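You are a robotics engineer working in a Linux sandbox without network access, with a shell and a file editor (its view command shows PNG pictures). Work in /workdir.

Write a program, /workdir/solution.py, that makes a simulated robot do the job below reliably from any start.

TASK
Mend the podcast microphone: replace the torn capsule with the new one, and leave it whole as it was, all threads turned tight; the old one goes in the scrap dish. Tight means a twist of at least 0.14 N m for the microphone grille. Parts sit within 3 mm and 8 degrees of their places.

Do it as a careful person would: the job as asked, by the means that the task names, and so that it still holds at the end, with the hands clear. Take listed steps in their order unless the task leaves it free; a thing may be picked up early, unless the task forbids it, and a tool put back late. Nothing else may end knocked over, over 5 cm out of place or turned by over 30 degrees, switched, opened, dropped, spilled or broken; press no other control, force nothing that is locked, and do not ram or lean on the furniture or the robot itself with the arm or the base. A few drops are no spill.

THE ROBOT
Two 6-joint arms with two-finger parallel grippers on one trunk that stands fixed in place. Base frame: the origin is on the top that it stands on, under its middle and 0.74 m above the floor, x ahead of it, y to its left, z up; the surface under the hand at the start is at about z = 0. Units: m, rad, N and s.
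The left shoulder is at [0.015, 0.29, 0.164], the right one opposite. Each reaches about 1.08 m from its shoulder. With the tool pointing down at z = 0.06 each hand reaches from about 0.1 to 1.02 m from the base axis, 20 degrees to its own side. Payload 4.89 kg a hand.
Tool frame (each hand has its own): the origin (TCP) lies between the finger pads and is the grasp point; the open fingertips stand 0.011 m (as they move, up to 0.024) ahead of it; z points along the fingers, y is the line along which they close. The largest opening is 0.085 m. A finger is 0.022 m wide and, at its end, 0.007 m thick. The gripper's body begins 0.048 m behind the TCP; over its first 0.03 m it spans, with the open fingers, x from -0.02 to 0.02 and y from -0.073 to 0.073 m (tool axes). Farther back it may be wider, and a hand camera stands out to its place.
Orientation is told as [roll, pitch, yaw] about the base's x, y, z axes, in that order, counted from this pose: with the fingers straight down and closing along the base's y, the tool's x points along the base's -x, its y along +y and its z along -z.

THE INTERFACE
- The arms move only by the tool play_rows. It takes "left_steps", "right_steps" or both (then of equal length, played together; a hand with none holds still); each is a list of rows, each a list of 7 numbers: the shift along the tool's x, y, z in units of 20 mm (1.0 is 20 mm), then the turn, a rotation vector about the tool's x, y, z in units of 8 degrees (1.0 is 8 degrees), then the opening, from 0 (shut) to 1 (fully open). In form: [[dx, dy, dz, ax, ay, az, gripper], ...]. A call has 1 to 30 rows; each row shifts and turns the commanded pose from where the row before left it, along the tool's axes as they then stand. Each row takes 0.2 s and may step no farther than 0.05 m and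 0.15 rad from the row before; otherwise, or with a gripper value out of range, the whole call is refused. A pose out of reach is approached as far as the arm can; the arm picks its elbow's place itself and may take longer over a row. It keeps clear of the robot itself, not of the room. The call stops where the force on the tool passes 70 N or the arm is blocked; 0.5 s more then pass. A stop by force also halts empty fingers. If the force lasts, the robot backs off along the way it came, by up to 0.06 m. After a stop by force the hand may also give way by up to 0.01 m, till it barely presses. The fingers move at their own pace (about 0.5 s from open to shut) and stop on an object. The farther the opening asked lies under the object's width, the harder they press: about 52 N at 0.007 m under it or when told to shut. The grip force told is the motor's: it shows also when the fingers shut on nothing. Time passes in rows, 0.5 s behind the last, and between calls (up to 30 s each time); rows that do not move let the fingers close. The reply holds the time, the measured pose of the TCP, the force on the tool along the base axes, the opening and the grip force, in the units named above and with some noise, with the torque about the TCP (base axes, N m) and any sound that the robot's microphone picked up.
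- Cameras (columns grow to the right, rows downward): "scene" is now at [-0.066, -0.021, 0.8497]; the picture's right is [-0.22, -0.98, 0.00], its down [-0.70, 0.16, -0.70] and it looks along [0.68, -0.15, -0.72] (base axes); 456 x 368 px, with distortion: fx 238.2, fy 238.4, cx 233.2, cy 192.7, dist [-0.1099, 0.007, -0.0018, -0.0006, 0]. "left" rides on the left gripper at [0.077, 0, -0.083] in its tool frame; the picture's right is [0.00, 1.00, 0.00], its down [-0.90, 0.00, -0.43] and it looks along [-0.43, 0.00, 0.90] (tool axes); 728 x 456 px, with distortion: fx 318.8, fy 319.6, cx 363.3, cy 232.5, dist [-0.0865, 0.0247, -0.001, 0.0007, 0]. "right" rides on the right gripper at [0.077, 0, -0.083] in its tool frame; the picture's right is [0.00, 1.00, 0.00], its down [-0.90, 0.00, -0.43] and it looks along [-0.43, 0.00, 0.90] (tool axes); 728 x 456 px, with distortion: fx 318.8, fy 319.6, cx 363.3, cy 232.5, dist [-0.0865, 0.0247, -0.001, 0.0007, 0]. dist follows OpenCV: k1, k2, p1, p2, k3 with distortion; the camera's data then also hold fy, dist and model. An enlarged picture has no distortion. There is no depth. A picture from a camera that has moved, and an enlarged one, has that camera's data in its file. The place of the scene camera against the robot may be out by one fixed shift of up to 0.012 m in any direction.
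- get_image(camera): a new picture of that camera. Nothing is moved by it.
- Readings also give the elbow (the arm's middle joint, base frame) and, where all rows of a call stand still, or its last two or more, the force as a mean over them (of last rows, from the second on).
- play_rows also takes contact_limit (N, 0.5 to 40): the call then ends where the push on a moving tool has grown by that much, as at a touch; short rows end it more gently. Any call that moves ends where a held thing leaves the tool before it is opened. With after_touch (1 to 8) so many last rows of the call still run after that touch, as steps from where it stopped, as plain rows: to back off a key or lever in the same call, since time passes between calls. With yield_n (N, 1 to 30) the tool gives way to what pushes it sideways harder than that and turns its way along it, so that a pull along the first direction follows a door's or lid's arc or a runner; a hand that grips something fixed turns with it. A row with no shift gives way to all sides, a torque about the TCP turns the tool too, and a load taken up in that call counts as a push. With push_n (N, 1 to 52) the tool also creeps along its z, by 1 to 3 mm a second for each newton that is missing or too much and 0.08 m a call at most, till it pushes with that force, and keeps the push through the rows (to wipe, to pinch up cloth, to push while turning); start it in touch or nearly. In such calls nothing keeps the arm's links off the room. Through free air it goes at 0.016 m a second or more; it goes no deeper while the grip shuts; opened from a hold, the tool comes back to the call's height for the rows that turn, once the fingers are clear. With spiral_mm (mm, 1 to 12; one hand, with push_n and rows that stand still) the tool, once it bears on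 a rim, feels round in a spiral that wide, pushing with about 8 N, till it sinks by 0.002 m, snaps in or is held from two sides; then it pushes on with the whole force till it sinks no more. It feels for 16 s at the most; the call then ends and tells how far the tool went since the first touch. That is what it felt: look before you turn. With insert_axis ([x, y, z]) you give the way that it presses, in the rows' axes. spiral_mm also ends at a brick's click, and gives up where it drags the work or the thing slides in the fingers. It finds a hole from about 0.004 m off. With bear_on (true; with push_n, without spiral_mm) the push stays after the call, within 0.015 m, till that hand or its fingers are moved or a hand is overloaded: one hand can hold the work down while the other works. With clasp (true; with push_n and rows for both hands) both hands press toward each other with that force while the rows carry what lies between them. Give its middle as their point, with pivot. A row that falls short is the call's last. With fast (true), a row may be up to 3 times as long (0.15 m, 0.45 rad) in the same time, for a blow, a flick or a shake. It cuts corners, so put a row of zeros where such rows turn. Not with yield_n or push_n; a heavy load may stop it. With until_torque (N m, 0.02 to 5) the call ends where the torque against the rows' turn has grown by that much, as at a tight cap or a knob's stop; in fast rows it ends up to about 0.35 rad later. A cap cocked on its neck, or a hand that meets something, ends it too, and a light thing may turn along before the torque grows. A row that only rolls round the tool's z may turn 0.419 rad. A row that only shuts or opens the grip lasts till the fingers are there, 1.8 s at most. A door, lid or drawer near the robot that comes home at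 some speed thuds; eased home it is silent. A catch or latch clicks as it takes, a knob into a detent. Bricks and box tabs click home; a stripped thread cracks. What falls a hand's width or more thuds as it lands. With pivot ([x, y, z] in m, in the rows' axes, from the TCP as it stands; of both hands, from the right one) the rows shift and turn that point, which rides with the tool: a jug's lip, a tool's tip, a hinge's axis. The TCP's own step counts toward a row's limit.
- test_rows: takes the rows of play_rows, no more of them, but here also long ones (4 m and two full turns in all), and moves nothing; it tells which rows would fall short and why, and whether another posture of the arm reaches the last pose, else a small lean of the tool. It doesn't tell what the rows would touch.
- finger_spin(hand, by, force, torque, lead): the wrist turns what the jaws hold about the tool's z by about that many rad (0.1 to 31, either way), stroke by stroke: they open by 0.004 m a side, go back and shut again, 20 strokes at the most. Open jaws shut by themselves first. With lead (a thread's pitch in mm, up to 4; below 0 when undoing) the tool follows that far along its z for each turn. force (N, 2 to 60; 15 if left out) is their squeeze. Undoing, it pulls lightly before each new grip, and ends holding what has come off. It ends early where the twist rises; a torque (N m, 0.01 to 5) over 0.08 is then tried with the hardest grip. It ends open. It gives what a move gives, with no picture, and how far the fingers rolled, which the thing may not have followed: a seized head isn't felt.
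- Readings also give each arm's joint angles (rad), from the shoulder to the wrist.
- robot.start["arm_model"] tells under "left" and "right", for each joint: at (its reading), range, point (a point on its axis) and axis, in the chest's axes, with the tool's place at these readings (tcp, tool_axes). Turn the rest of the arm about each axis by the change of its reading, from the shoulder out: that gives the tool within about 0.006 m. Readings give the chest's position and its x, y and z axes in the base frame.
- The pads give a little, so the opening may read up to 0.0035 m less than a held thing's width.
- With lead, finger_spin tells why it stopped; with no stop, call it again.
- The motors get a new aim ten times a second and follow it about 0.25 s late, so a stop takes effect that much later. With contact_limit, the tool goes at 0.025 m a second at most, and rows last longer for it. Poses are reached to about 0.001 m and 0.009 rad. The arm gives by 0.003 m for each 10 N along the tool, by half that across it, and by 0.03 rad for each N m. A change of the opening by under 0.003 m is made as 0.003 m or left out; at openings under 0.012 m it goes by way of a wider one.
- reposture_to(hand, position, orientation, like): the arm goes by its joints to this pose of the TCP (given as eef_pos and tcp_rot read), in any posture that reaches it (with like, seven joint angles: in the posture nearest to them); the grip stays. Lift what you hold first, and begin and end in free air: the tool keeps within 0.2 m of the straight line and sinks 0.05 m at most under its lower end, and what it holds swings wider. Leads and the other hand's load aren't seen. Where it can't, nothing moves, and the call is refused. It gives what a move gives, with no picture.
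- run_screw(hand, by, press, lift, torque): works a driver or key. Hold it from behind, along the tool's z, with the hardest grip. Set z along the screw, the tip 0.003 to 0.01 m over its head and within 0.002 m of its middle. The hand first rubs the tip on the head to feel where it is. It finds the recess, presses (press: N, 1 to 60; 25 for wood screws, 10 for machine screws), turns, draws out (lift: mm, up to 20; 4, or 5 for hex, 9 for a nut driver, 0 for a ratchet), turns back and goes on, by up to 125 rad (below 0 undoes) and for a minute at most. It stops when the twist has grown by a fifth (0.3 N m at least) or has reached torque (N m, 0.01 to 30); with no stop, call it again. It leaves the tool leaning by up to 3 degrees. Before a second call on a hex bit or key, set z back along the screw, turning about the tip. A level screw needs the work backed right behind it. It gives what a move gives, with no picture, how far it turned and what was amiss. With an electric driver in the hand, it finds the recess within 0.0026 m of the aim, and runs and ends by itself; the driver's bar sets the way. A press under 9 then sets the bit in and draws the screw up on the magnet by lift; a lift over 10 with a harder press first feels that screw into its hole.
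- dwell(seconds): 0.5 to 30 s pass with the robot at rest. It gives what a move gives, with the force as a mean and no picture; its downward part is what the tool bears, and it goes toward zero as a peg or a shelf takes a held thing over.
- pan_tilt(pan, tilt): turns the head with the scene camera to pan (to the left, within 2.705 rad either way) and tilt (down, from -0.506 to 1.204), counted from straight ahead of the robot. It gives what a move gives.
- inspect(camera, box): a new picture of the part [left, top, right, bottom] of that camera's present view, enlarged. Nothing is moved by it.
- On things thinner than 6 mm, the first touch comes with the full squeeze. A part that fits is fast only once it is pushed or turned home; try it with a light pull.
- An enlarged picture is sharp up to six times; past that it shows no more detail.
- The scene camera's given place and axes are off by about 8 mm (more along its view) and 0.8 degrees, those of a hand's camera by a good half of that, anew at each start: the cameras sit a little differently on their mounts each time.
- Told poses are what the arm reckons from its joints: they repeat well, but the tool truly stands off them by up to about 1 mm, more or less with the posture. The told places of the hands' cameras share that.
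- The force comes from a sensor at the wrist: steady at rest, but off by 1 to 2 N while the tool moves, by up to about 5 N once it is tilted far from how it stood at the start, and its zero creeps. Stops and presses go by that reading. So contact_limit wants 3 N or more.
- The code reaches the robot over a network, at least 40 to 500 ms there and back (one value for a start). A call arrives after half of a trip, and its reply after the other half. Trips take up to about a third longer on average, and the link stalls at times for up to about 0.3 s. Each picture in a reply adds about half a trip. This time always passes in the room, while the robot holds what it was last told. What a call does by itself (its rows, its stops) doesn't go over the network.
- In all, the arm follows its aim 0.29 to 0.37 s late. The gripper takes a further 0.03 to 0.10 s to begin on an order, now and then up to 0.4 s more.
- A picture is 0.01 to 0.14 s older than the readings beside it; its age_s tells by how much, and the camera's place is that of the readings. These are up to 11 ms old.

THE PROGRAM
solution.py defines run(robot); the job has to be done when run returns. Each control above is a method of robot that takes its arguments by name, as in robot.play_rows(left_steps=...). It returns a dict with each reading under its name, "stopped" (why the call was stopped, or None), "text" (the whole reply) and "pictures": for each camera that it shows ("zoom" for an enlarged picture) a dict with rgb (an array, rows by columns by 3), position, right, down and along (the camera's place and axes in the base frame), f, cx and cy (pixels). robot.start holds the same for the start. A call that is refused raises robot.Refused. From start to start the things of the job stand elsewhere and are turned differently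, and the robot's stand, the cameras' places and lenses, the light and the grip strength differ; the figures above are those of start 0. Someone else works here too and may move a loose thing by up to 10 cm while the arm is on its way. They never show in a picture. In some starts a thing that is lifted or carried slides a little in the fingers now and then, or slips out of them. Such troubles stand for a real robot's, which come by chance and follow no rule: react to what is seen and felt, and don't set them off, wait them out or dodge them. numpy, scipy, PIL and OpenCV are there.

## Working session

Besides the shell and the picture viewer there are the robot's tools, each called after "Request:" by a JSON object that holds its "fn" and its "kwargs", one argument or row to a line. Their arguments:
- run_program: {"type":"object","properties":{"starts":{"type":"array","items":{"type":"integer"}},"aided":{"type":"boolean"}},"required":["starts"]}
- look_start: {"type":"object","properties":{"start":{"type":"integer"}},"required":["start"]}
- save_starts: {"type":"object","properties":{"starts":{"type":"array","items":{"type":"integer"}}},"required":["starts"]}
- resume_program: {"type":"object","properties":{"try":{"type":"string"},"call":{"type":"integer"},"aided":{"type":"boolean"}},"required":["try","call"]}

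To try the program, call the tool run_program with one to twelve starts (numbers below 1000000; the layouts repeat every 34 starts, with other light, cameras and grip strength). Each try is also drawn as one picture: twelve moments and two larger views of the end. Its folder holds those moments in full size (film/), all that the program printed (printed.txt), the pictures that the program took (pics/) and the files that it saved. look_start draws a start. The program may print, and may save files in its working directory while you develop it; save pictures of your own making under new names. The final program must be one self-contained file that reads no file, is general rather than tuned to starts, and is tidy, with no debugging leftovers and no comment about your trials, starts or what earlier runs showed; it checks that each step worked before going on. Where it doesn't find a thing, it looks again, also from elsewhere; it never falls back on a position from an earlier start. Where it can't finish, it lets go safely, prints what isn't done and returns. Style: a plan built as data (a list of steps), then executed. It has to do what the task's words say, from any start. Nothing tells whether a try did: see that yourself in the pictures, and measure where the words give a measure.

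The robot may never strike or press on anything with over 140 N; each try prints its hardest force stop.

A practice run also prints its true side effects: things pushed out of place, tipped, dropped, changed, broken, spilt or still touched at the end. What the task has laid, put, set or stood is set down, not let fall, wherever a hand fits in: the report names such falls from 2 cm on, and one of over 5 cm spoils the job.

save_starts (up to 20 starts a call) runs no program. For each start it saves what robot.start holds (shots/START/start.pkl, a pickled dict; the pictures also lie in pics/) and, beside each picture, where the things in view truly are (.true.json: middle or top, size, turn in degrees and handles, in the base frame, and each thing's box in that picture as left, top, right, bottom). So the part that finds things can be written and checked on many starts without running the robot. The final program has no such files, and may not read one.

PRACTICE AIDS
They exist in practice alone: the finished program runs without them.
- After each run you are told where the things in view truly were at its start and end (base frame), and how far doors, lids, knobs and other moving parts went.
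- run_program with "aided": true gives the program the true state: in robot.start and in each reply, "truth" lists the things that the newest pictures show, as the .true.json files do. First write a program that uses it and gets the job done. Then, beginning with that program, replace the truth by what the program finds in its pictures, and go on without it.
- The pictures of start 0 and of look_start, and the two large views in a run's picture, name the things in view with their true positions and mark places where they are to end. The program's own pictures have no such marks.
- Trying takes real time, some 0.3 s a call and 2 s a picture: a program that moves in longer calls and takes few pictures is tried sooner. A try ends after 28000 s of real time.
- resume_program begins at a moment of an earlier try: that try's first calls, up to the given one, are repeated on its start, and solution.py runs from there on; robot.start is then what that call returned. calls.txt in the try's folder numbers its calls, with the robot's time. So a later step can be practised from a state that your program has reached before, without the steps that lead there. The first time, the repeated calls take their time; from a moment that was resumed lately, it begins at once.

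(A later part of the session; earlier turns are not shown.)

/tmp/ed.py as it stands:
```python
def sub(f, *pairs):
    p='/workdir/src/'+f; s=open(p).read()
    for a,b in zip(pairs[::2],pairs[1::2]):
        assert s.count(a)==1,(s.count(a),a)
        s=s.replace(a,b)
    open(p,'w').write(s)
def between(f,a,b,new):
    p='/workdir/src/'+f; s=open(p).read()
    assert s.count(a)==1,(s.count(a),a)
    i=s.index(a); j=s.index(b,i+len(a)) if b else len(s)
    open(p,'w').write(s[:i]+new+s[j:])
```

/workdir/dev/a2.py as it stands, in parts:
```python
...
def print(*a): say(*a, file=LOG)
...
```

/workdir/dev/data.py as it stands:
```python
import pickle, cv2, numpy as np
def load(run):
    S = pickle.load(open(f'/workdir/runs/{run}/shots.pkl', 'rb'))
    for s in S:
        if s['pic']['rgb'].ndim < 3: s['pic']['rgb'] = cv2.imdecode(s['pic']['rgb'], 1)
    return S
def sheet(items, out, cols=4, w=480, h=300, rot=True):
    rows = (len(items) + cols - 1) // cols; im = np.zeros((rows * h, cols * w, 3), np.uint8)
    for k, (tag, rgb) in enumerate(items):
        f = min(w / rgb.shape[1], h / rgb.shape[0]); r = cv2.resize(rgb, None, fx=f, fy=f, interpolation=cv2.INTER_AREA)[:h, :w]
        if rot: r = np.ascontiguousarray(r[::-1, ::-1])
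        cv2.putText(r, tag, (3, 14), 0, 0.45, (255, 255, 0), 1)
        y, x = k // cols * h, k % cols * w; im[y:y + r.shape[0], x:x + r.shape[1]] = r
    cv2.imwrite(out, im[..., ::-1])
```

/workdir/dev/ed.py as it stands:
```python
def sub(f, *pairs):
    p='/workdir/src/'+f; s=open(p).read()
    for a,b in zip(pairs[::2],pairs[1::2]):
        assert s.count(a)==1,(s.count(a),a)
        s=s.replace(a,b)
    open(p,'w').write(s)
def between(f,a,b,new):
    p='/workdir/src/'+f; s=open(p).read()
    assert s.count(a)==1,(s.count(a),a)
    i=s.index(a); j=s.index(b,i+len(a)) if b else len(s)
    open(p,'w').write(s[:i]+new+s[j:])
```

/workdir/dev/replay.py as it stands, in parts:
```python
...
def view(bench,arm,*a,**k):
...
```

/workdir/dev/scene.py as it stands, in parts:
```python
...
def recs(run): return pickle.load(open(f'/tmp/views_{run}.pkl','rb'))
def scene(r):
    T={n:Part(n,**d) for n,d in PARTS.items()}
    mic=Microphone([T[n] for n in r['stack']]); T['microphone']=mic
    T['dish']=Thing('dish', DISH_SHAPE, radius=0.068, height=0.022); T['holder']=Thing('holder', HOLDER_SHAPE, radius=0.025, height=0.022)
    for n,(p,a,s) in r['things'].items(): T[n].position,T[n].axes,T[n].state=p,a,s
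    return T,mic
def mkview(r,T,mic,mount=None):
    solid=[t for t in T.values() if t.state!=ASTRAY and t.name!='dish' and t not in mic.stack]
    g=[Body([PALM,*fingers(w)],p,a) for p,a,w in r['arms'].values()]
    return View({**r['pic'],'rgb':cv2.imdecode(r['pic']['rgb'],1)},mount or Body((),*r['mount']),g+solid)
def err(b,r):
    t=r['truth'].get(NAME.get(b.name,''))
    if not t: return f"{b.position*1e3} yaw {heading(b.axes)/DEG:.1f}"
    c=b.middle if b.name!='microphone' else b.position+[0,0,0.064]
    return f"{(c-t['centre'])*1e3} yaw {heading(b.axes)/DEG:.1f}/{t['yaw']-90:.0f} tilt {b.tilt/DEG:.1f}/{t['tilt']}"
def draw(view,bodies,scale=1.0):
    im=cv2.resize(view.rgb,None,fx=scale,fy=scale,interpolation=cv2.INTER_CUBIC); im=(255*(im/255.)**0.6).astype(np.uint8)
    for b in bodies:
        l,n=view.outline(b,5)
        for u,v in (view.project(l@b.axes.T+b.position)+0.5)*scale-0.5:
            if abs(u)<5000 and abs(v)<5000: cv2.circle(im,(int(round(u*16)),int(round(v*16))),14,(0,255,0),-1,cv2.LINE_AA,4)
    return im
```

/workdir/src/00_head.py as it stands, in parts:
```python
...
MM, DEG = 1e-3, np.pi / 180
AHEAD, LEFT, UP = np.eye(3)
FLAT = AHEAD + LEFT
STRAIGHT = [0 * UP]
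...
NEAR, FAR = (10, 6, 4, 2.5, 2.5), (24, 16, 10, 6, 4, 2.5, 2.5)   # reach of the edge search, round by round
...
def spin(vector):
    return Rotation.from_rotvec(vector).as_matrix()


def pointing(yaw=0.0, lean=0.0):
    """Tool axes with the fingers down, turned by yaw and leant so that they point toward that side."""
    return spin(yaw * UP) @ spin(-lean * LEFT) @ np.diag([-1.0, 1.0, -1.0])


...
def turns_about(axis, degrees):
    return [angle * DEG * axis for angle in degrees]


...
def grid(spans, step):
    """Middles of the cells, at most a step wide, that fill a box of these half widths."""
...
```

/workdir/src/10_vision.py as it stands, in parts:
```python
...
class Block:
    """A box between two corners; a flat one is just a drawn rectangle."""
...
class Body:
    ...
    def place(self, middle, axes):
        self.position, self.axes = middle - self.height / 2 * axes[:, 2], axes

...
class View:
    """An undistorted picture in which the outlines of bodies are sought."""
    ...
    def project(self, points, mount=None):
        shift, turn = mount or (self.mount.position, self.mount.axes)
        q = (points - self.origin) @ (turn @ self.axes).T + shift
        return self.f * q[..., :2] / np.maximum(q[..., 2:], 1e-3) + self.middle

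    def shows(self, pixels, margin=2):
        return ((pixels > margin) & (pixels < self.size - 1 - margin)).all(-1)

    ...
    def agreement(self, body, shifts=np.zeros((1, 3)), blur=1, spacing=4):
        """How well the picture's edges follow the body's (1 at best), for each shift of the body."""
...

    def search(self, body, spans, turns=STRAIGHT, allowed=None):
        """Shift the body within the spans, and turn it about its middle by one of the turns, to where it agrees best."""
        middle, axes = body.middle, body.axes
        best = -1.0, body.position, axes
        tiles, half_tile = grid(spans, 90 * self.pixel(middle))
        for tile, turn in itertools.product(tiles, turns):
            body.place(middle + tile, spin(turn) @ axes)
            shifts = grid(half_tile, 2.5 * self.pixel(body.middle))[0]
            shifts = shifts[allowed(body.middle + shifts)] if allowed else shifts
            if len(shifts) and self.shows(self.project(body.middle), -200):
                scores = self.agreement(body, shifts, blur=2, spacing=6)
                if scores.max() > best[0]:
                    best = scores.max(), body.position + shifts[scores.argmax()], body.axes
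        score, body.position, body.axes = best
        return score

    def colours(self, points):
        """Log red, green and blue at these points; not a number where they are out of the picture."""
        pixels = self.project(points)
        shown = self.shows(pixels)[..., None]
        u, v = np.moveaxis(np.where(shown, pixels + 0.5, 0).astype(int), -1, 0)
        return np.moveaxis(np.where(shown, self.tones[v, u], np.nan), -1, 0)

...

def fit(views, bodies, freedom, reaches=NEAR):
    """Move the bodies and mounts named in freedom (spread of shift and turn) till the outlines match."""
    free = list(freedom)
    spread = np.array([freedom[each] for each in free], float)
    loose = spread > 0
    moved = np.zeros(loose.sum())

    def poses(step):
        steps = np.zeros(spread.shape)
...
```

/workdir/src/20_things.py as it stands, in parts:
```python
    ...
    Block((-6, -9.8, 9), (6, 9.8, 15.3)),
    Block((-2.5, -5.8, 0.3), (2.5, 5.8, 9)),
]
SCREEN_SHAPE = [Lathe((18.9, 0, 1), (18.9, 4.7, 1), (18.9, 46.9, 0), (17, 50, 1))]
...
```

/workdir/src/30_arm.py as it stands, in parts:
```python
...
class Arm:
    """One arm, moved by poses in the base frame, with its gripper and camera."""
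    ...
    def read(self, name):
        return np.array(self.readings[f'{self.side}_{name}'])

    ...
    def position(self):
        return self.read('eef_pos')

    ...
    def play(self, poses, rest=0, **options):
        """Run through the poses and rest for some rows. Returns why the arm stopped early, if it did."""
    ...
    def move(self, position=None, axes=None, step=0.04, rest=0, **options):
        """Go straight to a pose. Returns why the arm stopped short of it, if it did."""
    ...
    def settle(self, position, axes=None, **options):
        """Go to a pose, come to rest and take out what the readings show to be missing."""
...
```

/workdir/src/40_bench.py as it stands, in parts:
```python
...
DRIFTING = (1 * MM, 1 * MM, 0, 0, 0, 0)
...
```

View /tmp/s.png

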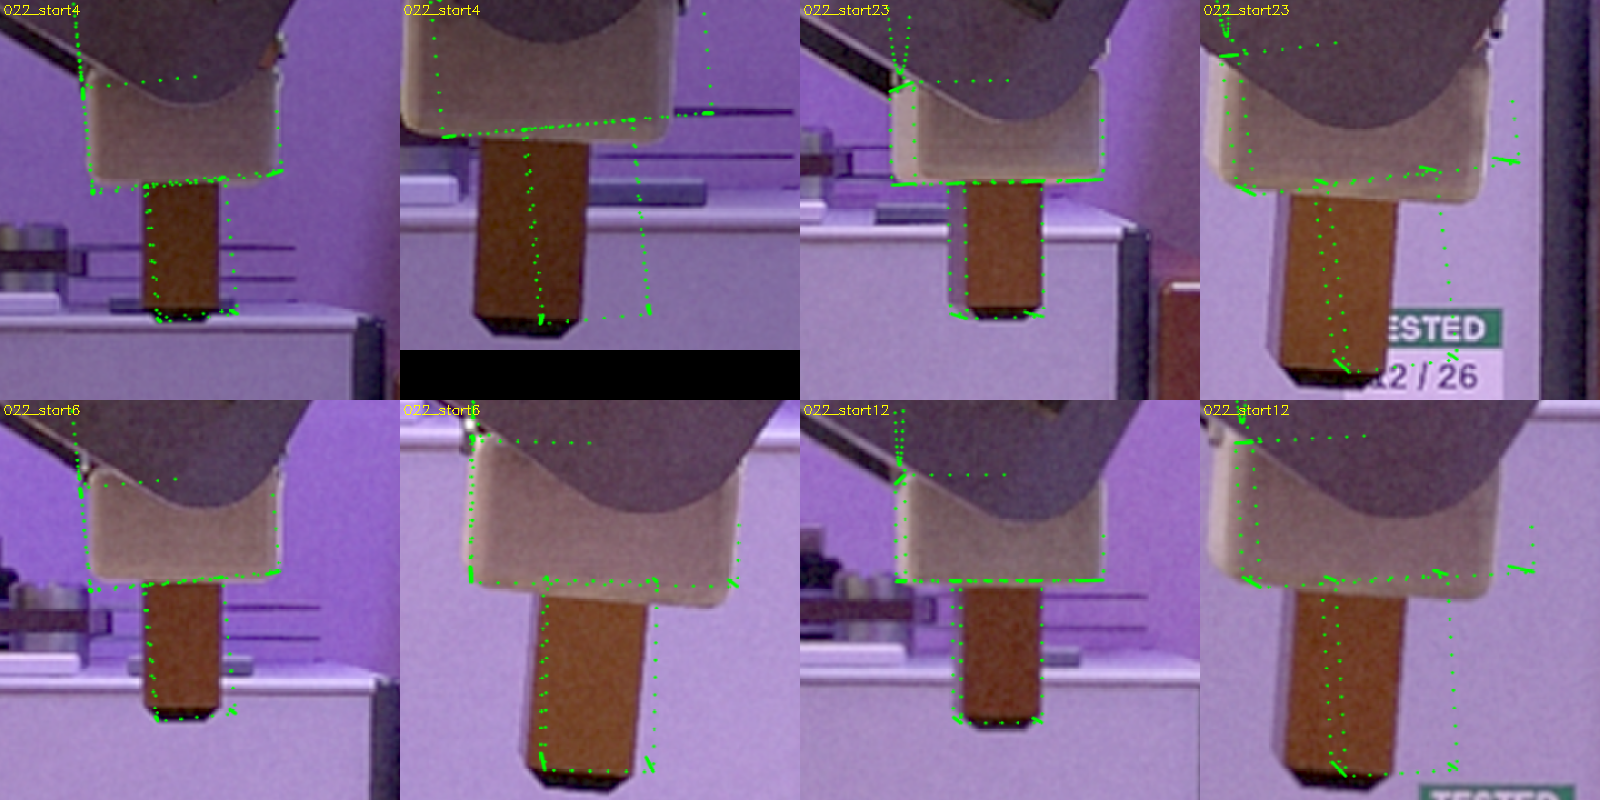

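```bash
cd /workdir; awk '/== plug_in new/{f=1} /== pick_up pop/{f=0} f' /tmp/log_022_start23.txt | cut -c1-200 | sed -n '8,30p'; grep -n "" runs/022_start23/calls.txt | sed -n '175,182p' | cut -c1-150
```

```text
   . #178 t320.7 r n2 [0.5856, -0.066, 0.1964] [0.002, -0.525, 0.099] F [0.2, -0.6, 1.8] Tz 0.06 w 0.0288 g 47.5  
  > measure ov[33, 34] microphone ag [0.89, 0.74] err [1.5 0.0 0.0] yaw 2.4/1 tilt 0.0/0 | new capsule ag [0.59, 0.43] err [2.3 1.2 0.2] yaw 4.9/5 tilt 4.2/2 mount [-4.2 -2.4  1.4]
   . #181 t323.9 r n2 [0.5849, -0.0658, 0.181] [0.009, -0.6, 0.052] F [-0.2, -0.9, 2.6] Tz 0.08 w 0.0288 g 46.5  
  > measure ov[35, 36] microphone ag [0.77, 0.71] err [ 1.8 -0.0  0.0] yaw 1.6/1 tilt 0.0/0 | new capsule ag [0.63, 0.4] err [2.2 1.4 0.3] yaw 2.3/3 tilt 0.9/5 mount [-4.6 -2.3  1.4]
   . #184 t327.7 r n2 [0.5848, -0.0658, 0.1809] [0.009, -0.598, 0.052] F [-0.2, -1.1, 2.01] Tz 0.11 w 0.0288 g 46.7  
   . #185 t329.2 r n4 [0.5844, -0.066, 0.1738] [0.009, -0.599, 0.054] F [0.1, -0.8, 1.4] Tz 0.06 w 0.0288 g 47.1  row 4 (right hand): the force on the tool changed by as much as 
   . #186 t330.7 r n3 [0.585, -0.0658, 0.1692] [0.009, -0.597, 0.052] F [0.7, -0.8, 1.9] Tz 0.07 w 0.0288 g 47.2  row 3 (right hand): the force on the tool changed by as much as 
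   . #187 t332.2 r n3 [0.585, -0.0658, 0.1691] [0.009, -0.599, 0.051] F [-0.5, -0.99, 5.93] Tz 0.0 w 0.0288 g 46.7  
   . #188 t333.7 r n3 [0.5849, -0.0658, 0.1687] [0.01, -0.602, 0.049] F [-0.95, -1.33, 11.25] Tz -0.06 w 0.0288 g 46.6  
   . #189 t335.2 r n3 [0.5854, -0.0661, 0.1676] [0.009, -0.606, 0.05] F [0.07, -1.04, 15.82] Tz 0.03 w 0.0288 g 46.6  
   . #190 t336.7 r n3 [0.5854, -0.0661, 0.1668] [0.011, -0.612, 0.048] F [1.68, -0.97, 19.95] Tz -0.02 w 0.0288 g 46.8  
   . #191 t338.2 r n3 [0.5854, -0.0661, 0.1667] [0.012, -0.616, 0.049] F [0.58, -1.77, 24.76] Tz 0.01 w 0.0288 g 47.0  
   . #192 t339.7 r n3 [0.5861, -0.0654, 0.1654] [0.016, -0.62, 0.046] F [3.24, 0.08, 28.11] Tz 0.01 w 0.0288 g 46.7 snap 
   . #193 t340.8 r n1 [0.5861, -0.0654, 0.1655] [0.012, -0.606, 0.049] F [6.8, 1.1, -0.1] Tz 0.03 w 0.0288 g 46.7  
   . #194 t342.4 r n3 [0.5858, -0.0654, 0.1656] [0.012, -0.604, 0.051] F [6.36, 1.18, -2.2] Tz 0.04 w 0.0288 g 47.0  
   . #195 t343.4 r n1 [0.5857, -0.0653, 0.1656] [0.012, -0.602, 0.051] F [6.0, 1.5, -2.2] Tz 0.06 w 0.0288 g 46.9  
   . #196 t345.6 r n1 [0.586, -0.0652, 0.1655] [0.012, -0.602, 0.051] F [0.03, -0.9, 2.34] Tz 0.1 w 0.0439 g 0.1  
   . #197 t346.7 r n1 [0.5731, -0.0667, 0.1829] [0.011, -0.593, 0.053] F [-0.5, -1.1, 1.7] Tz 0.07 w 0.0439 g 0.1  
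   . #198 t348.8 r n6 [0.5913, -0.0649, 0.2222] [0.004, 0.002, 0.0] F [0.0, 0.2, 0.6] Tz -0.03 w 0.0439 g 0.0  
   . #199 t350.1 r n2 [0.5915, -0.066, 0.2221] [0.004, 0.002, 0.0] F [-0.2, -0.3, 0.6] Tz -0.04 w 0.0439 g 0.0  
  > measure ov[37, 38] microphone ag [0.92, 0.72] err [1.0 0.3 0.0] yaw 1.8/1 tilt 0.0/0 | new capsule ag [0.63, 0.47] err [0.9 0.3 0.2] yaw 1.8/3 tilt 0.4/0 mount [-4.1 -2.3  1.4]
175:175 315.1 s inspect
176:176 315.9 s inspect
177:177 319.4 s play_rows
178:178 320.7 s play_rows
179:179 320.9 s inspect
180:180 321.3 s inspect
181:181 323.9 s play_rows
182:182 324.2 s inspect
```

```bash
cd /workdir; cat > dev/exp_plug.py <<'E'

def run(robot):
    R = dict(robot.start); robot.start['pictures'] = robot.get_image(camera='right')['pictures']
    h = Arm(robot, 'right', R); h.opening = 0.0
    def truth():
        T = {t['name']: t for t in robot.get_image(camera='right')['truth']}
        c, m = T['new capsule'], T['podcast microphone']
        return np.array(c['centre']) - m['centre'], c['yaw'] - m['yaw'], c['tilt'], m['centre'], m['yaw']
    np.set_printoptions(precision=1, suppress=True)
    yaw = 0.052 - 2 * DEG
    h.settle(h.position + 0.004 * UP, pointing(yaw, 30 * DEG))
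    d, dy, tilt, mc, my = truth(); print('first', d * 1e3, dy, tilt, mc, my)
    yaw -= dy * DEG
    B = h.position - d * FLAT + (0.138 + 0.003 + 0.0215 - 0.074 - d[2]) * UP
    seat = B[2] - 0.012
    for dx, dy, dyaw, how in [(0, 0, 0, ''), (1, 0, 0, 'w'), (-1.5, 0, 0, 'w'), (0, 1.5, 0, 'w'), (0, 0, 4, 'w'), (0, 0, -7, 'w'), (1.5, 1, 4, 'w'),
                              (2.5, 0, 0, 's'), (0, -2.5, 0, 's'), (-1.5, 1, 4, 's'), (0, 0, 7, 's')]:
        A = pointing(yaw + dyaw * DEG, 30 * DEG)
        h.settle(B + np.array([dx, dy, 0]) * MM, A)
        d, y, tilt, mc, my = truth(); out = [f'{dx} {dy} {dyaw} {how}: true {d[:2] * 1e3} yaw {y} tilt {tilt} mic {np.array(mc[:2]) * 1e3} {my}']
        for _ in range(2):
            h.move(h.aim[0] * FLAT + (seat - 0.002) * UP, step=0.005, contact_limit=5); out.append(f'{(h.position[2] - seat) * 1e3:.1f}')
            if h.position[2] < seat + 0.005: break
        else:
            down = (-UP @ A).round(4).tolist(); t0 = R['time']
            if how == 's':
                stop = h.play([], rest=3, push_n=10, spiral_mm=3, insert_axis=down)
                out.append(R['text'][:420])
            else:
                p = h.aim[0]
                poses = [(p + np.array([x, yy, 0]) * MM, spin(a * DEG * UP) @ A) for x, yy, a in
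                         [(0, 0, 0)] * 2 + [(0, 0, 3), (0, 0, 6), (0, 0, 3), (0, 0, 0), (0, 0, -3), (0, 0, -6), (0, 0, -3), (0, 0, 0)] + [(0, 0, 0)] * 3]
                stop = h.play(poses, push_n=10, insert_axis=down)
            out.append(f'-> {(h.position[2] - seat) * 1e3:.1f} shift {(h.position - B)[:2] * 1e3} F {h.read("contact_force")} dt {R["time"] - t0:.1f} {stop} {R.get("heard")}')
            h.aim = h.position, h.axes
        print(*out)
        h.move(h.aim[0] * FLAT + B[2] * UP, step=0.004, contact_limit=10)
    print(truth())
E
cat src/00_head.py src/10_vision.py src/20_things.py src/30_arm.py dev/exp_plug.py > solution.py; python3 -m py_compile solution.py
```

```text
(no output)
```

Request:
{"fn": "resume_program", "kwargs": {
  "try": "022_start23",
  "call": 184,
  "aided": true
}}

```text
start 23: the program ran to its end; ended at 452 s after 76 calls; force stops 0; side effects: mic capsule is still touched; picture: runs/023_start23/film.png
truly, at the start (base frame, m): foam windscreen middle [0.59, -0.065, 0.164], turned 90.0 degrees; new capsule middle [0.62, 0.135, 0.045], turned 90.0 degrees; microphone grille middle [0.59, -0.065, 0.153], turned 90.0 degrees; scrap dish top [0.61, -0.265, 0.014], turned 90.0 degrees; microphone leaflet middle [0.182, -0.11, 0.133], turned 83.0 degrees; podcast microphone tray middle [0.52, -0.065, 0.016], turned 90.0 degrees; podcast microphone middle [0.59, -0.065, 0.074], turned 90.0 degrees; scrap dish middle [0.61, -0.265, 0.021], turned 90.0 degrees
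truly, at the end (base frame, m): inner pop screen middle [0.446, 0.039, 0.035], turned 90.0 degrees; foam windscreen middle [0.446, -0.171, 0.042], turned 1.0 degrees; new capsule middle [0.587, -0.066, 0.166], turned 98.0 degrees; microphone grille middle [0.445, -0.071, 0.043], turned 58.0 degrees; torn capsule middle [0.609, -0.261, 0.02], turned -156.0 degrees; scrap dish top [0.61, -0.265, 0.014], turned 90.0 degrees; podcast microphone middle [0.59, -0.065, 0.074], turned 89.0 degrees; podcast microphone tray middle [0.52, -0.065, 0.016], turned 90.0 degrees; scrap dish middle [0.61, -0.265, 0.021], turned 90.0 degrees; microphone leaflet middle [0.19, -0.112, 0.133], turned 85.0 degrees
first [-1. -1. 95.] 0.0 1 [0.59, -0.065, 0.074] 91.0
0 0 0 : true [1. 0.] yaw -1.0 tilt 1 mic [590. -65.] 91.0 1.7
1 0 0 w: true [2. 0.] yaw 0.0 tilt 1 mic [590. -65.] 91.0 7.4 7.2 -> 1.0 shift [ 0.8 -0.2] F [-1.2 -1.2  9.8] dt 3.5 None None
-1.5 0 0 w: true [-2.  0.] yaw 1.0 tilt 1 mic [590. -65.] 91.0 8.9 8.9 -> 8.9 shift [-1.5  0.5] F [-1.2 -0.8 10.2] dt 3.5 None None
0 1.5 0 w: true [0. 1.] yaw 0.0 tilt 1 mic [590. -65.] 91.0 7.5 7.5 -> 6.6 shift [0.4 0.1] F [ 0.8 -5.1  9.3] dt 3.5 None None
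0 0 4 w: true [-1.  0.] yaw 5.0 tilt 1 mic [590. -65.] 91.0 7.6 6.9 -> 1.0 shift [ 0.5 -0.4] F [ 2.5 -1.1  8.6] dt 3.5 None None
0 0 -7 w: true [ 0. -1.] yaw -4.0 tilt 2 mic [590. -65.] 89.0 6.8 6.7 -> -0.2 shift [0.  0.1] F [-1.3 -0.7 10.6] dt 3.5 None None
1.5 1 4 w: true [1. 1.] yaw 8.0 tilt 2 mic [590. -65.] 89.0 7.6 7.6 -> 3.6 shift [2.3 0. ] F [-1.6 -3.2 10.4] dt 3.5 None None
2.5 0 0 s: true [ 1. -1.] yaw 0.0 tilt 2 mic [590. -65.] 89.0 5.0 -0.2
0 -2.5 0 s: true [-2. -2.] yaw 0.0 tilt 2 mic [590. -65.] 89.0 7.2 7.2 time: 420.6
left_eef_pos: [0.5895, 0.0719, 0.1813]
left_tcp_rot: [0.0, -0.951, -1.573]
left_contact_force: [-0.4, -3.7, 1.4]
left_mean force: [-0.28, -3.45, 1.51]
left_torque: [0.49, -0.03, 0.09]
left_gripper_width: 0.0847
left_gripper_force: 0.0
left_joint angles: [0.031, 0.318, 0.0, 1.944, 2.306, 0.62, -1.518]
left_elbow: [0.1931, 0.4089, 0.5682]
right_eef_pos: [0.5888, -0.0649, 0.1663]
right_tcp_rot: [0.004, -0.54 -> -0.4 shift [2.1 0.3] F [ 0.1 -0.6  4.1] dt 5.9 stopped in row 3 (right hand): it sank and bears again, or is held from two sides; the commanded pose is now the measured one None
-1.5 1 4 s: true [-3.  1.] yaw 5.0 tilt 4 mic [590. -65.] 89.0 6.7 6.7 time: 444.2
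left_eef_pos: [0.5894, 0.072, 0.1813]
left_tcp_rot: [0.0, -0.951, -1.573]
left_contact_force: [-0.2, -3.6, 1.9]
left_mean force: [-0.29, -3.4, 1.51]
left_torque: [0.53, -0.01, 0.06]
left_gripper_width: 0.0847
left_gripper_force: 0.0
left_joint angles: [0.031, 0.318, 0.0, 1.944, 2.306, 0.62, -1.518]
left_elbow: [0.1931, 0.4089, 0.5682]
right_eef_pos: [0.5832, -0.0642, 0.1716]
right_tcp_rot: [-0.007, -0.522 -> 4.9 shift [-3.5  1. ] F [ 0.7 -4.4 10.5] dt 17.5 None None
0 0 7 s: true [-3. -1.] yaw 9.0 tilt 16 mic [590. -65.] 89.0 4.7
(array([-0. , -0. ,  0.1]), 9.0, 16, [0.59, -0.065, 0.074], 89.0)
```

```bash
cd /workdir; for s in 4 23; do echo "### $s"; awk '/== pick_up foam/{f=1} f' /tmp/log_022_start$s.txt | sed -E 's/^   \. #([0-9]+) t[0-9.]+ (.) n[0-9]+ \[[^,]*,[^,]*, ([^]]*)\].* w ([0-9.]+) g ([0-9.-]+) (.{0,30}).*/\1\2 z\3 w\4 g\5 \6/' | cut -c1-150 | tr '\n' ';' | cut -c1-2600; echo; done; grep -h ' w 0.08' /tmp/log_022_start4.txt | sed -E 's/.* g ([0-9.-]+).*/\1/' | sort | uniq -c
```

```text
### 4
== pick_up foam t491.3;321r z0.2355 w0.076 g0.1  ;322r z0.2365 w0.076 g0.1  ;  > confirm ov[69] foam ag [0.83] err [-0.3 -0.5 -0.0] yaw -89.7/-88 tilt 0.2/0;  > confirm ov[70] dish ag [0.77] err [-3.2 -0.5 -0.0] yaw -0.6/0 tilt 0.0/0;324r z0.1012 w0.076 g0.1  ;  > confirm ov[71] foam ag [0.92] err [-0.1 -0.4 -0.0] yaw -89.8/-88 tilt 0.2/0;326r z0.0411 w0.076 g0.1  ;327r z0.0412 w0.0565 g1.3  ;328r z0.0613 w0.0565 g1.0  ;== slide_on foam t504.2;329r z0.2427 w0.0565 g1.3  ;330r z0.2433 w0.0565 g1.2  ;331r z0.2426 w0.0565 g1.0  ;  > confirm ov[72] microphone ag [0.9] err [-0.5 -0.1  0.0] yaw 1.4/2 tilt 0.0/0;333r z0.2375 w0.0565 g0.2  ;!! Setback in the step "put on the foam": the foam has left the fingers.;334r z0.2374 w0.0515 g0.7  ;335r z0.2575 w0.0515 g1.6  ;336r z0.2604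 w0.0515 g1.5  ;== slide_on foam t515.9;337r z0.2431 w0.0515 g1.0  ;338r z0.2418 w0.0515 g1.9  ;340r z0.0706 w0.0515 g0.7  ;341r z0.071 w0.0515 g1.5  ;342r z0.0416 w0.0515 g0.8  row 7 (right hand): the force;343r z0.0416 w0.0765 g0.0  ;344r z0.1121 w0.0765 g0.1  ;  > confirm ov[73] foam ag [0.91] err [-0.4 -0.0 -0.0] yaw -89.8/-88 tilt 0.2/0;== pick_up foam t527.3;346r z0.2359 w0.0765 g0.0  ;  > confirm ov[74] foam ag [0.82] err [-0.8 -0.4 -0.0] yaw -89.8/-88 tilt 0.2/0;  > confirm ov[75] dish ag [0.75] err [-2.3 -1.7 -0.0] yaw 0.5/0 tilt 0.0/0;348r z0.101 w0.0765 g0.1  ;  > confirm ov[76] foam ag [0.92] err [-0.5  0.1 -0.0] yaw -89.9/-88 tilt 0.2/0;350r z0.0419 w0.0765 g0.0  ;351r z0.042 w0.0573 g0.8  ;352r z0.0617 w0.0573 g1.1  ;== slide_on foam t537.6;353r z0.244 w0.0568 g1.4  ;354r z0.2433 w0.0568 g1.3  ;355r z0.2432 w0.0573 g1.2  ;  > confirm ov[77] microphone ag [0.9] err [-0.2 -0.1  0.0] yaw 1.4/2 tilt 0.0/0;357r z0.2382 w0.0568 g1.5  ;  > measure ov[78, 79] microphone ag [0.87, 0.32] err [-0.4 -0.4  0.0] yaw 1.4/2 tilt 0.0/0 | foam ag [0.52, 0.86] err [-0.2  0.6 -0.1] yaw -89.5/-87 ;360r z0.2277 w0.0568 g1.1  ;  > measure ov[80, 81] microphone ag [0.86, 0.22] err [-0.4 -0.2  0.0] yaw 1.4/2 tilt 0.0/0 | foam ag [0.53, 0.86] err [ 0.6  0.3 -0.8] yaw -89.4/-87 ;363r z0.2025 w0.0587 g12.1  row 7 (right hand): the force;364r z0.2032 w0.076 g0.1  ;365r z0.2263 w0.076 g0.1  ;366r z0.2497 w0.076 g0.1  ;367r z0.2466 w0.076 g0.0  ;  > measure ov[82, 83] microphone ag [0.92, 0.42] err [-0.6 -0.3  0.0] yaw 1.4/2 tilt 0.0/0 | foam ag [0.87, 0.9] err [-0.1 -0.1 -0.1] yaw 1.4/-92 til;370r z0.3399 w0.076 g0.1  ;371l z0.3634 w0.0853 g0.0  ;!! The microphone is mended.;cpu 60;

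### 23
== pick_up foam t524.4;305r z0.2355 w0.0761 g0.0  ;306r z0.2367 w0.0761 g0.2  ;  > confirm ov[62] foam ag [0.83] err [ 0.4 -0.2 -0.0] yaw -90.2/-89 tilt 0.3/0;  > confirm ov[63] dish ag [0.76] err [-1.2 -0.6 -0.0] yaw 0.5/0 tilt 0.0/0;308r z0.1018 w0.0761 g0.1  ;309r z0.1007 w0.0761 g0.0  ;  > confirm ov[64] foam ag [0.93] err [ 0.6 -0.0 -0.0] yaw -90.5/-89 tilt 0.3/0;311r z0.0413 w0.0761 g0.0  ;312r z0.0414 w0.0564 g0.1  ;!! Setback in the step "put on the foam": the fingers have missed the foam.;313r z0.0413 w0.0703 g0.0  ;314r z0.2599 w0.0703 g0.2  ;== seek foam t543.6;315l z0.3638 w0.0847 g0.0  ;316r z0.3404 w0.0703 g0.0  ;317r z0.3402 w0.0703 g0.1  ;318r z0.3402 w0.0703 g0.0  ;  > confirm ov[65] foam ag [0.82] err [-0.3  0.3 -0.0] yaw -90.5/-89 tilt 0.3/0;== pick_up foam t551.2;320r z0.2363 w0.0763 g0.0  ;  > confirm ov[66] foam ag [0.83] err [ 0.1  0.3 -0.0] yaw -90.6/-89 tilt 0.3/0;  > confirm ov[67] dish ag [0.74] err [-1.3 -1.8 -0.0] yaw 0.7/0 tilt 0.0/0;322r z0.1017 w0.0763 g0.0  ;323r z0.1008 w0.0763 g0.0  ;  > confirm ov[68] foam ag [0.94] err [ 0.6  0.5 -0.0] yaw -90.8/-89 tilt 0.3/0;325r z0.0411 w0.0763 g0.0  ;326r z0.0413 w0.0569 g1.8  ;327r z0.0613 w0.0569 g1.1  ;== slide_on foam t564.7;328r z0.2426 w0.0569 g0.9  ;329r z0.2424 w0.0569 g0.8  ;  > confirm ov[69] microphone ag [0.92] err [0.7 0.5 0.0] yaw 2.8/1 tilt 0.0/0;331l z0.1812 w0.0847 g0.0  ;332r z0.2374 w0.0569 g1.0  ;333r z0.2374 w0.0569 g0.7  ;  > measure ov[70, 71] microphone ag [0.88, 0.2] err [0.4 0.0 0.0] yaw 2.8/1 tilt 0.0/0 | foam ag [0.59, 0.83] err [0.5 1.2 0.4] yaw -90.2/-89 tilt 1.;336r z0.2282 w0.0569 g0.5  ;337r z0.228 w0.0569 g1.2  ;  > measure ov[72, 73] microphone ag [0.89, 0.2] err [0.3 0.1 0.0] yaw 2.8/1 tilt 0.0/0 | foam ag [0.58, 0.84] err [0.2 1.7 0.1] yaw -90.8/-89 tilt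 0.;340r z0.2279 w0.0569 g1.1  ;341r z0.228 w0.0569 g1.5  ;  > measure ov[74, 75] microphone ag [0.91, 0.22] err [0.4 0.2 0.0] yaw 2.8/1 tilt 0.0/0 | foam ag [0.54, 0.87] err [ 0.3  1.8 -0.0] yaw -90.8/-89 til;344r z0.2281 w0.0569 g1.6  ;345r z0.2281 w0.0569 g0.8  ;  > measure ov[76, 77] microphone ag [0.9, 0.2] err [0.3 0.1 0.0] yaw 2.8/1 tilt 0.0/0 | foam ag [0.58, 0.85] err [ 0.1  1.6 -0.1] yaw -90.3/-89 tilt ;348r z0.2281 w0.0569 g1.2  ;349r z0.2279 w0.0569 g1.2  ;  > measure ov[78, 79] microphone ag [0.91, 0.21] err [0.3 0.2 0.0] yaw 2.8/1 tilt 0.0/0 | foam ag [0.57, 0.85] err [ 0.2  1.6 -0.2] yaw -90.4/-89 til;352r z0.2107 w0.0583 g8.1  row 5 (right hand): the held ;353r z0.1965 w0.0583 g8.2  row 5 (right hand): the force;354r z0.1968 w0.0761 g0.0  ;355r z0.2168 w0.0761 g0.1  ;356r z0.2469

     15 0.0
     12 0.1
      4 0.2
```

```bash
cd /workdir; cat > /tmp/e1.py <<'E'
exec(open('/workdir/dev/ed.py').read())
between('10_vision.py','    def search(self, body','    def colours(','')
sub('10_vision.py','def fit(views, bodies','''def search(views, body, spans, turns=STRAIGHT, allowed=None, toll=0.0):
    """Shift the body within the spans, and turn it about its middle by one of the turns, to where it agrees best.

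    A turn has to gain more agreement than the toll for each of its radians.
    """
    middle, axes, pixel = body.middle, body.axes, views[0].pixel
    best = -1.0, body.position, axes
    tiles, half_tile = grid(spans, 90 * pixel(middle))
    for tile, turn in itertools.product(tiles, turns):
        body.place(middle + tile, spin(turn) @ axes)
        shifts = grid(half_tile, 2.5 * pixel(body.middle))[0]
        shifts = shifts[allowed(body.middle + shifts)] if allowed else shifts
        if len(shifts) and views[0].shows(views[0].project(body.middle), -200):
            scores = np.mean([view.agreement(body, shifts, blur=2, spacing=6) for view in views], axis=0)
            score = scores.max() - toll * np.linalg.norm(turn)
            if score > best[0]:
                best = score, body.position + shifts[scores.argmax()], body.axes
    _, body.position, body.axes = best


def fit(views, bodies''')
sub('20_things.py','''    Block((-2.5, -5.8, 0.3), (2.5, 5.8, 9)),
''','''    Block((-2.5, -5.8, 1), (2.5, 5.8, 9)),
    Block((-1.6, -4.9, 0), (1.6, 4.9, 0)),
''')
E
python3 /tmp/e1.py; cat > /tmp/t3.py <<'E'
exec(open('/workdir/dev/scene.py').read())
ims=[]
TILTS=turns_about(LEFT,range(-16,17,4))
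for run in ('022_start4','022_start23','022_start6','022_start12'):
    R=recs(run); ids=[i for i,r in enumerate(R) if r['who'][:1]==['measure'] and 'plug_in' in r['who'] and r['side']=='right'][:7]
    for i in ids:
        T,mic=scene(R[i]); own,side=mkview(R[i],T,mic),mkview(R[i+1],T,mic); c=T['new capsule']
        t=R[i+1]['truth']['new capsule']; t0=time.time()
        c.place(np.array(t['centre'])+[0.002,0.0005,0.003],spin((t['yaw']-90)*DEG*UP))
        search([own,side],c,(0.005,0.0015,0.01),TILTS,toll=0.4); p=np.arcsin(c.axes[0,2])/DEG; t1=time.time()-t0
        fit([own,side],[mic,c],{mic:(5*MM,5*MM,0,0,0,0),c:(3*MM,3*MM,3*MM,2*DEG,1*DEG,0),side.mount:DRIFTING},NEAR[1:])
        print(run[4:],R[i]['who'][1][:4],err(mic,R[i+1])[:11],f"{err(c,R[i+1])} s{p:.0f} p{np.arcsin(c.axes[0,2])/DEG:.1f} ag {own.agreement(c)[0]:.2f} {side.agreement(c)[0]:.2f} {t1:.1f}s")
        p=side.project(c.position+0.008*UP).astype(int); ims.append((run[4:],draw(side,[c],3)[max(p[1]-60,0)*3:(p[1]+60)*3,(p[0]-60)*3:(p[0]+60)*3]))
sheet(ims,'/tmp/s.png',cols=7,w=260,h=260)
E
python3 /tmp/t3.py
```

```text
start4 line [ 0.3 -0.9  [ 1.2 -0.6  0.3] yaw 1.0/1 tilt 0.3/0 s0 p0.3 ag 0.69 0.43 2.1s
start4 line [ 0.6 -1.0  [ 2.5 -0.4 -0.2] yaw -0.0/0 tilt 0.8/3 s0 p0.6 ag 0.66 0.42 6.6s
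start4 line [ 0.4 -0.9  [ 0.2 -0.2  0.8] yaw 0.0/0 tilt 1.8/4 s0 p1.6 ag 0.68 0.31 7.1s
start4 line [ 0.4 -0.9  [ 1.0 -0.2  0.3] yaw 1.0/1 tilt 1.6/3 s0 p0.2 ag 0.70 0.31 7.5s
start4 line [ 0.2 -0.8  [ 1.5 -0.7 -0.7] yaw 2.0/2 tilt 0.2/3 s0 p-0.2 ag 0.64 0.39 7.6s
start4 off_ [-0.2 -0.8  [-0.2 -0.6 -0.2] yaw 2.0/2 tilt 2.1/0 s-4 p-1.8 ag 0.70 0.53 2.7s
start23 line [1.4 0.1 0. [3.1 1.3 0.2] yaw 5.0/5 tilt 3.7/2 s4 p3.6 ag 0.64 0.38 2.9s
start23 line [ 1.8 -0.0  [2.2 1.4 0.3] yaw 3.0/3 tilt 0.4/5 s0 p-0.0 ag 0.63 0.37 8.5s
start23 off_ [1.0 0.3 0. [ 1.4  0.1 -0.2] yaw 3.0/3 tilt 2.8/0 s-4 p-2.5 ag 0.68 0.43 3.2s
start6 line [0.0 0.1 0. [-0.5  0.2  0.2] yaw 2.0/2 tilt 0.6/0 s0 p0.2 ag 0.73 0.46 1.9s
start6 line [0.4 0.1 0. [ 0.1 -0.1  0.2] yaw 2.0/2 tilt 0.7/5 s0 p0.2 ag 0.71 0.10 6.4s
start6 line [0.2 0.3 0. [0.4 0.8 0.4] yaw 4.0/4 tilt 4.6/3 s4 p4.6 ag 0.73 0.37 6.1s
start6 line [0.2 0.3 0. [0.8 0.5 0.2] yaw 4.0/4 tilt 0.4/3 s0 p0.1 ag 0.73 0.28 5.7s
start6 line [0.4 0.2 0. [-0.5  0.7  0.9] yaw 5.0/5 tilt 0.9/4 s0 p-0.1 ag 0.68 0.40 5.9s
start6 line [-0.2  0.2  [-0.9 -0.1 -0.1] yaw 4.0/4 tilt 4.9/6 s4 p4.8 ag 0.70 0.45 1.9s
start6 line [-0.0  0.1  [-0.3  0.6 -0.4] yaw 4.0/4 tilt 4.8/5 s-4 p-4.7 ag 0.71 0.35 7.2s
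start12 line [0.8 0.7 0. [ 1.2 -0.2 -0.3] yaw 4.0/4 tilt 0.5/0 s0 p-0.1 ag 0.67 0.42 2.0s
start12 line [1.2 0.7 0. [2.2 0.9 0.1] yaw 4.0/4 tilt 0.4/4 s0 p-0.4 ag 0.69 0.32 6.2s
start12 line [1.0 0.6 0. [ 0.9 -0.2  0.7] yaw 5.0/5 tilt 0.5/2 s0 p0.3 ag 0.72 0.53 6.0s
start12 line [0.9 0.6 0. [ 2.1 -0.1 -0.1] yaw 6.0/6 tilt 1.2/4 s0 p0.2 ag 0.60 0.26 2.1s
start12 line [0.9 0.6 0. [ 2.9 -0.1 -0.3] yaw 6.0/6 tilt 4.6/10 s-4 p-4.3 ag 0.65 0.32 6.3s
start12 line [1.2 0.7 0. [ 3.6  0.0 -0.0] yaw 5.9/6 tilt 12.9/20 s-12 p-12.9 ag 0.61 0.29 5.7s
start12 line [1.7 0.8 0. [3.9 0.3 0.5] yaw 6.8/7 tilt 12.8/20 s-12 p-12.6 ag 0.61 0.25 6.2s
```

View /tmp/s.png

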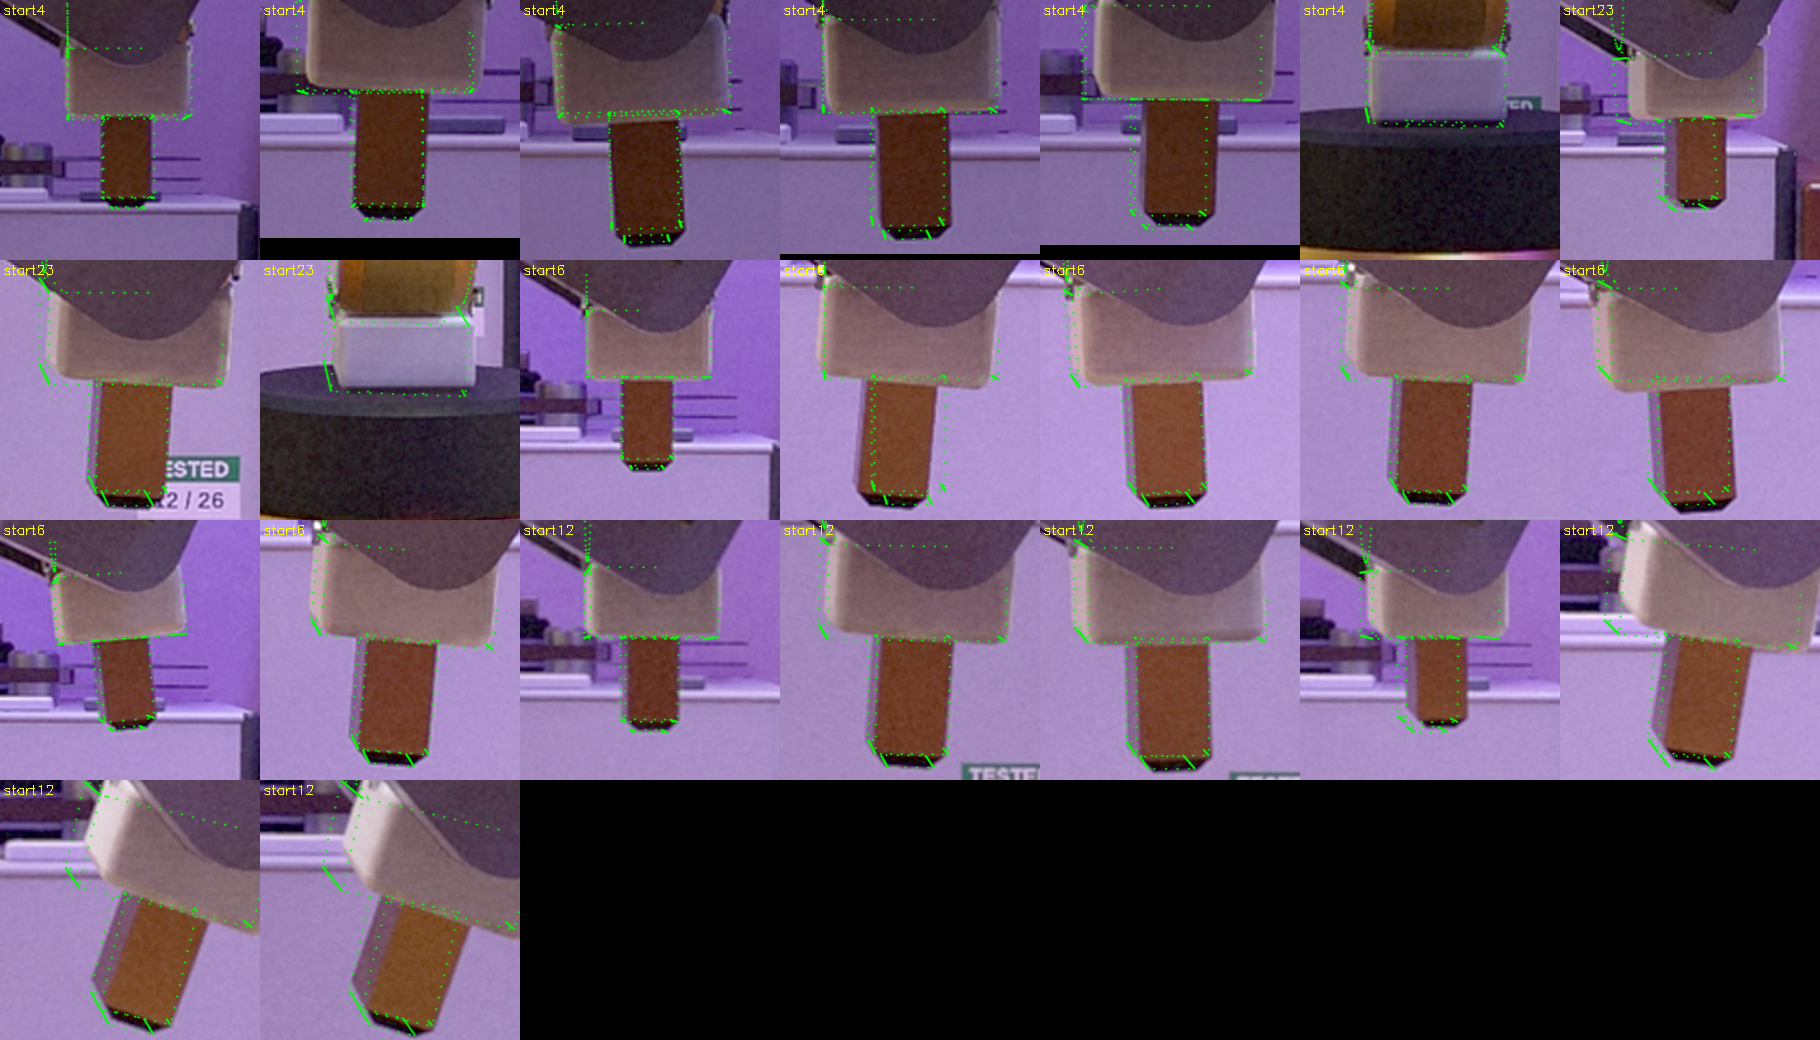

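```bash
cd /workdir; cat > /tmp/t3.py <<'E'
exec(open('/workdir/dev/scene.py').read())
ims=[]
TILTS=turns_about(LEFT,range(-20,21,4))
def shrink(v,k):
    if k>=1: return v
    w=View(dict(rgb=cv2.resize(v.rgb,None,fx=k,fy=k,interpolation=cv2.INTER_AREA),position=v.origin,right=v.axes[0],down=v.axes[1],along=v.axes[2],f=v.f*k,cx=(v.middle[0]+.5)*k-.5,cy=(v.middle[1]+.5)*k-.5),v.mount,v.screens); return w
for run in ('022_start4','022_start23','022_start6','022_start12'):
    R=recs(run); ids=[i for i,r in enumerate(R) if r['who'][:1]==['measure'] and 'plug_in' in r['who'] and r['side']=='right'][:7]
    for i in ids:
        T,mic=scene(R[i]); own,side=mkview(R[i],T,mic),mkview(R[i+1],T,mic); c=T['new capsule']
        own,side=(shrink(v,v.pixel(c.middle)/0.00022) for v in (own,side))
        t=R[i+1]['truth']['new capsule']; t0=time.time()
        c.place(np.array(t['centre'])+[0.002,0.0005,0.003],spin((t['yaw']-90)*DEG*UP))
        fit([own],[mic],{mic:(5*MM,5*MM,0,0,0,0)}); fit([side],[mic],{side.mount:DRIFTING})
        search([own,side],c,(0.005,0.0015,0.01),TILTS,toll=0.5); p=np.arcsin(c.axes[0,2])/DEG; t1=time.time()-t0
        fit([own],[c],{c:(0,3*MM,3*MM,2*DEG,0,0)},NEAR[1:])
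        fit([side],[c],{c:(3*MM,0,3*MM,0,4*DEG,0)},NEAR[1:])
        print(run[4:],R[i]['who'][1][:4],err(mic,R[i+1])[:11],f"{err(c,R[i+1])} s{p:.0f} p{np.arcsin(c.axes[0,2])/DEG:.1f} ag {own.agreement(c)[0]:.2f} {side.agreement(c)[0]:.2f} {t1:.1f}s")
        p=side.project(c.position+0.008*UP).astype(int); ims.append((run[4:],draw(side,[c],3)[max(p[1]-45,0)*3:(p[1]+45)*3,(p[0]-45)*3:(p[0]+45)*3]))
sheet(ims,'/tmp/s.png',cols=8,w=240,h=240)
E
python3 /tmp/t3.py
```

```text
start4 line [ 0.3 -0.8  [ 1.5 -0.7 -0.1] yaw 1.0/1 tilt 1.2/0 s0 p1.2 ag 0.63 0.45 2.5s
start4 line [ 0.5 -1.0  [ 2.4 -0.1  0.6] yaw 0.0/0 tilt 0.9/3 s0 p0.7 ag 0.65 0.31 2.5s
start4 line [ 0.4 -0.9  [ 0.7 -0.2  1.1] yaw 0.1/0 tilt 3.9/4 s0 p3.8 ag 0.71 0.30 2.4s
start4 line [ 0.4 -0.8  [ 0.6 -0.5  0.9] yaw 1.0/1 tilt 0.9/3 s0 p0.9 ag 0.67 0.27 2.7s
start4 line [ 0.2 -0.7  [ 0.3 -0.6 -0.8] yaw 2.0/2 tilt 1.8/3 s0 p-1.8 ag 0.56 0.43 2.5s
start4 off_ [-0.2 -0.8  [-0.1 -0.7 -0.4] yaw 2.0/2 tilt 0.5/0 s0 p-0.0 ag 0.61 0.53 2.1s
start23 line [1.4 0.1 0. [2.6 1.2 0.3] yaw 5.0/5 tilt 2.0/2 s4 p1.9 ag 0.61 0.37 2.4s
start23 line [ 1.9 -0.0  [1.9 1.4 0.1] yaw 3.0/3 tilt 0.8/5 s0 p-0.8 ag 0.60 0.40 2.3s
start23 off_ [1.0 0.3 0. [ 1.4  0.2 -0.3] yaw 3.0/3 tilt 1.3/0 s0 p-1.0 ag 0.62 0.49 2.0s
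start6 line [0.0 0.2 0. [ 0.3  0.2 -0.2] yaw 2.0/2 tilt 3.2/0 s0 p3.2 ag 0.68 0.35 2.2s
start6 line [0.3 0.2 0. [-0.3 -0.0 -0.2] yaw 2.0/2 tilt 3.7/5 s0 p-3.7 ag 0.68 0.28 2.4s
start6 line [0.1 0.3 0. [-0.8  0.7  0.6] yaw 4.0/4 tilt 1.0/3 s0 p1.0 ag 0.70 0.37 2.1s
start6 line [0.1 0.3 0. [-0.2  0.4  0.2] yaw 4.0/4 tilt 2.4/3 s0 p-2.4 ag 0.69 0.28 2.4s
start6 line [0.4 0.2 0. [-0.3  0.8  0.6] yaw 5.0/5 tilt 1.8/4 s0 p1.7 ag 0.66 0.42 2.2s
start6 line [-0.2  0.2  [-1.5 -0.1  0.6] yaw 4.0/4 tilt 1.3/6 s0 p-1.2 ag 0.65 0.30 2.2s
start6 line [-0.0  0.1  [ 1.1  0.6 -0.6] yaw 4.0/4 tilt 0.4/5 s0 p0.2 ag 0.66 0.19 2.4s
start12 line [0.8 0.7 0. [ 1.7 -0.2 -0.1] yaw 4.0/4 tilt 2.1/0 s0 p2.1 ag 0.69 0.37 2.4s
start12 line [1.2 0.6 0. [2.2 0.9 0.1] yaw 4.0/4 tilt 0.9/4 s0 p-0.0 ag 0.68 0.28 2.5s
start12 line [1.0 0.6 0. [ 1.0 -0.2  0.7] yaw 5.1/5 tilt 1.5/2 s4 p1.1 ag 0.70 0.44 2.4s
start12 line [0.8 0.6 0. [ 0.9 -0.1 -0.1] yaw 6.0/6 tilt 2.0/4 s0 p-0.6 ag 0.50 0.35 2.4s
start12 line [0.9 0.6 0. [ 2.3 -0.1 -0.6] yaw 6.0/6 tilt 4.9/10 s-4 p-4.8 ag 0.60 0.28 2.7s
start12 line [1.2 0.7 0. [ 4.2 -0.1 -0.3] yaw 5.9/6 tilt 11.5/20 s-12 p-11.4 ag 0.56 0.21 2.8s
start12 line [1.7 0.8 0. [ 6.8 -0.1 -0.1] yaw 7.0/7 tilt 3.5/20 s-4 p-3.4 ag 0.42 0.16 2.8s
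```

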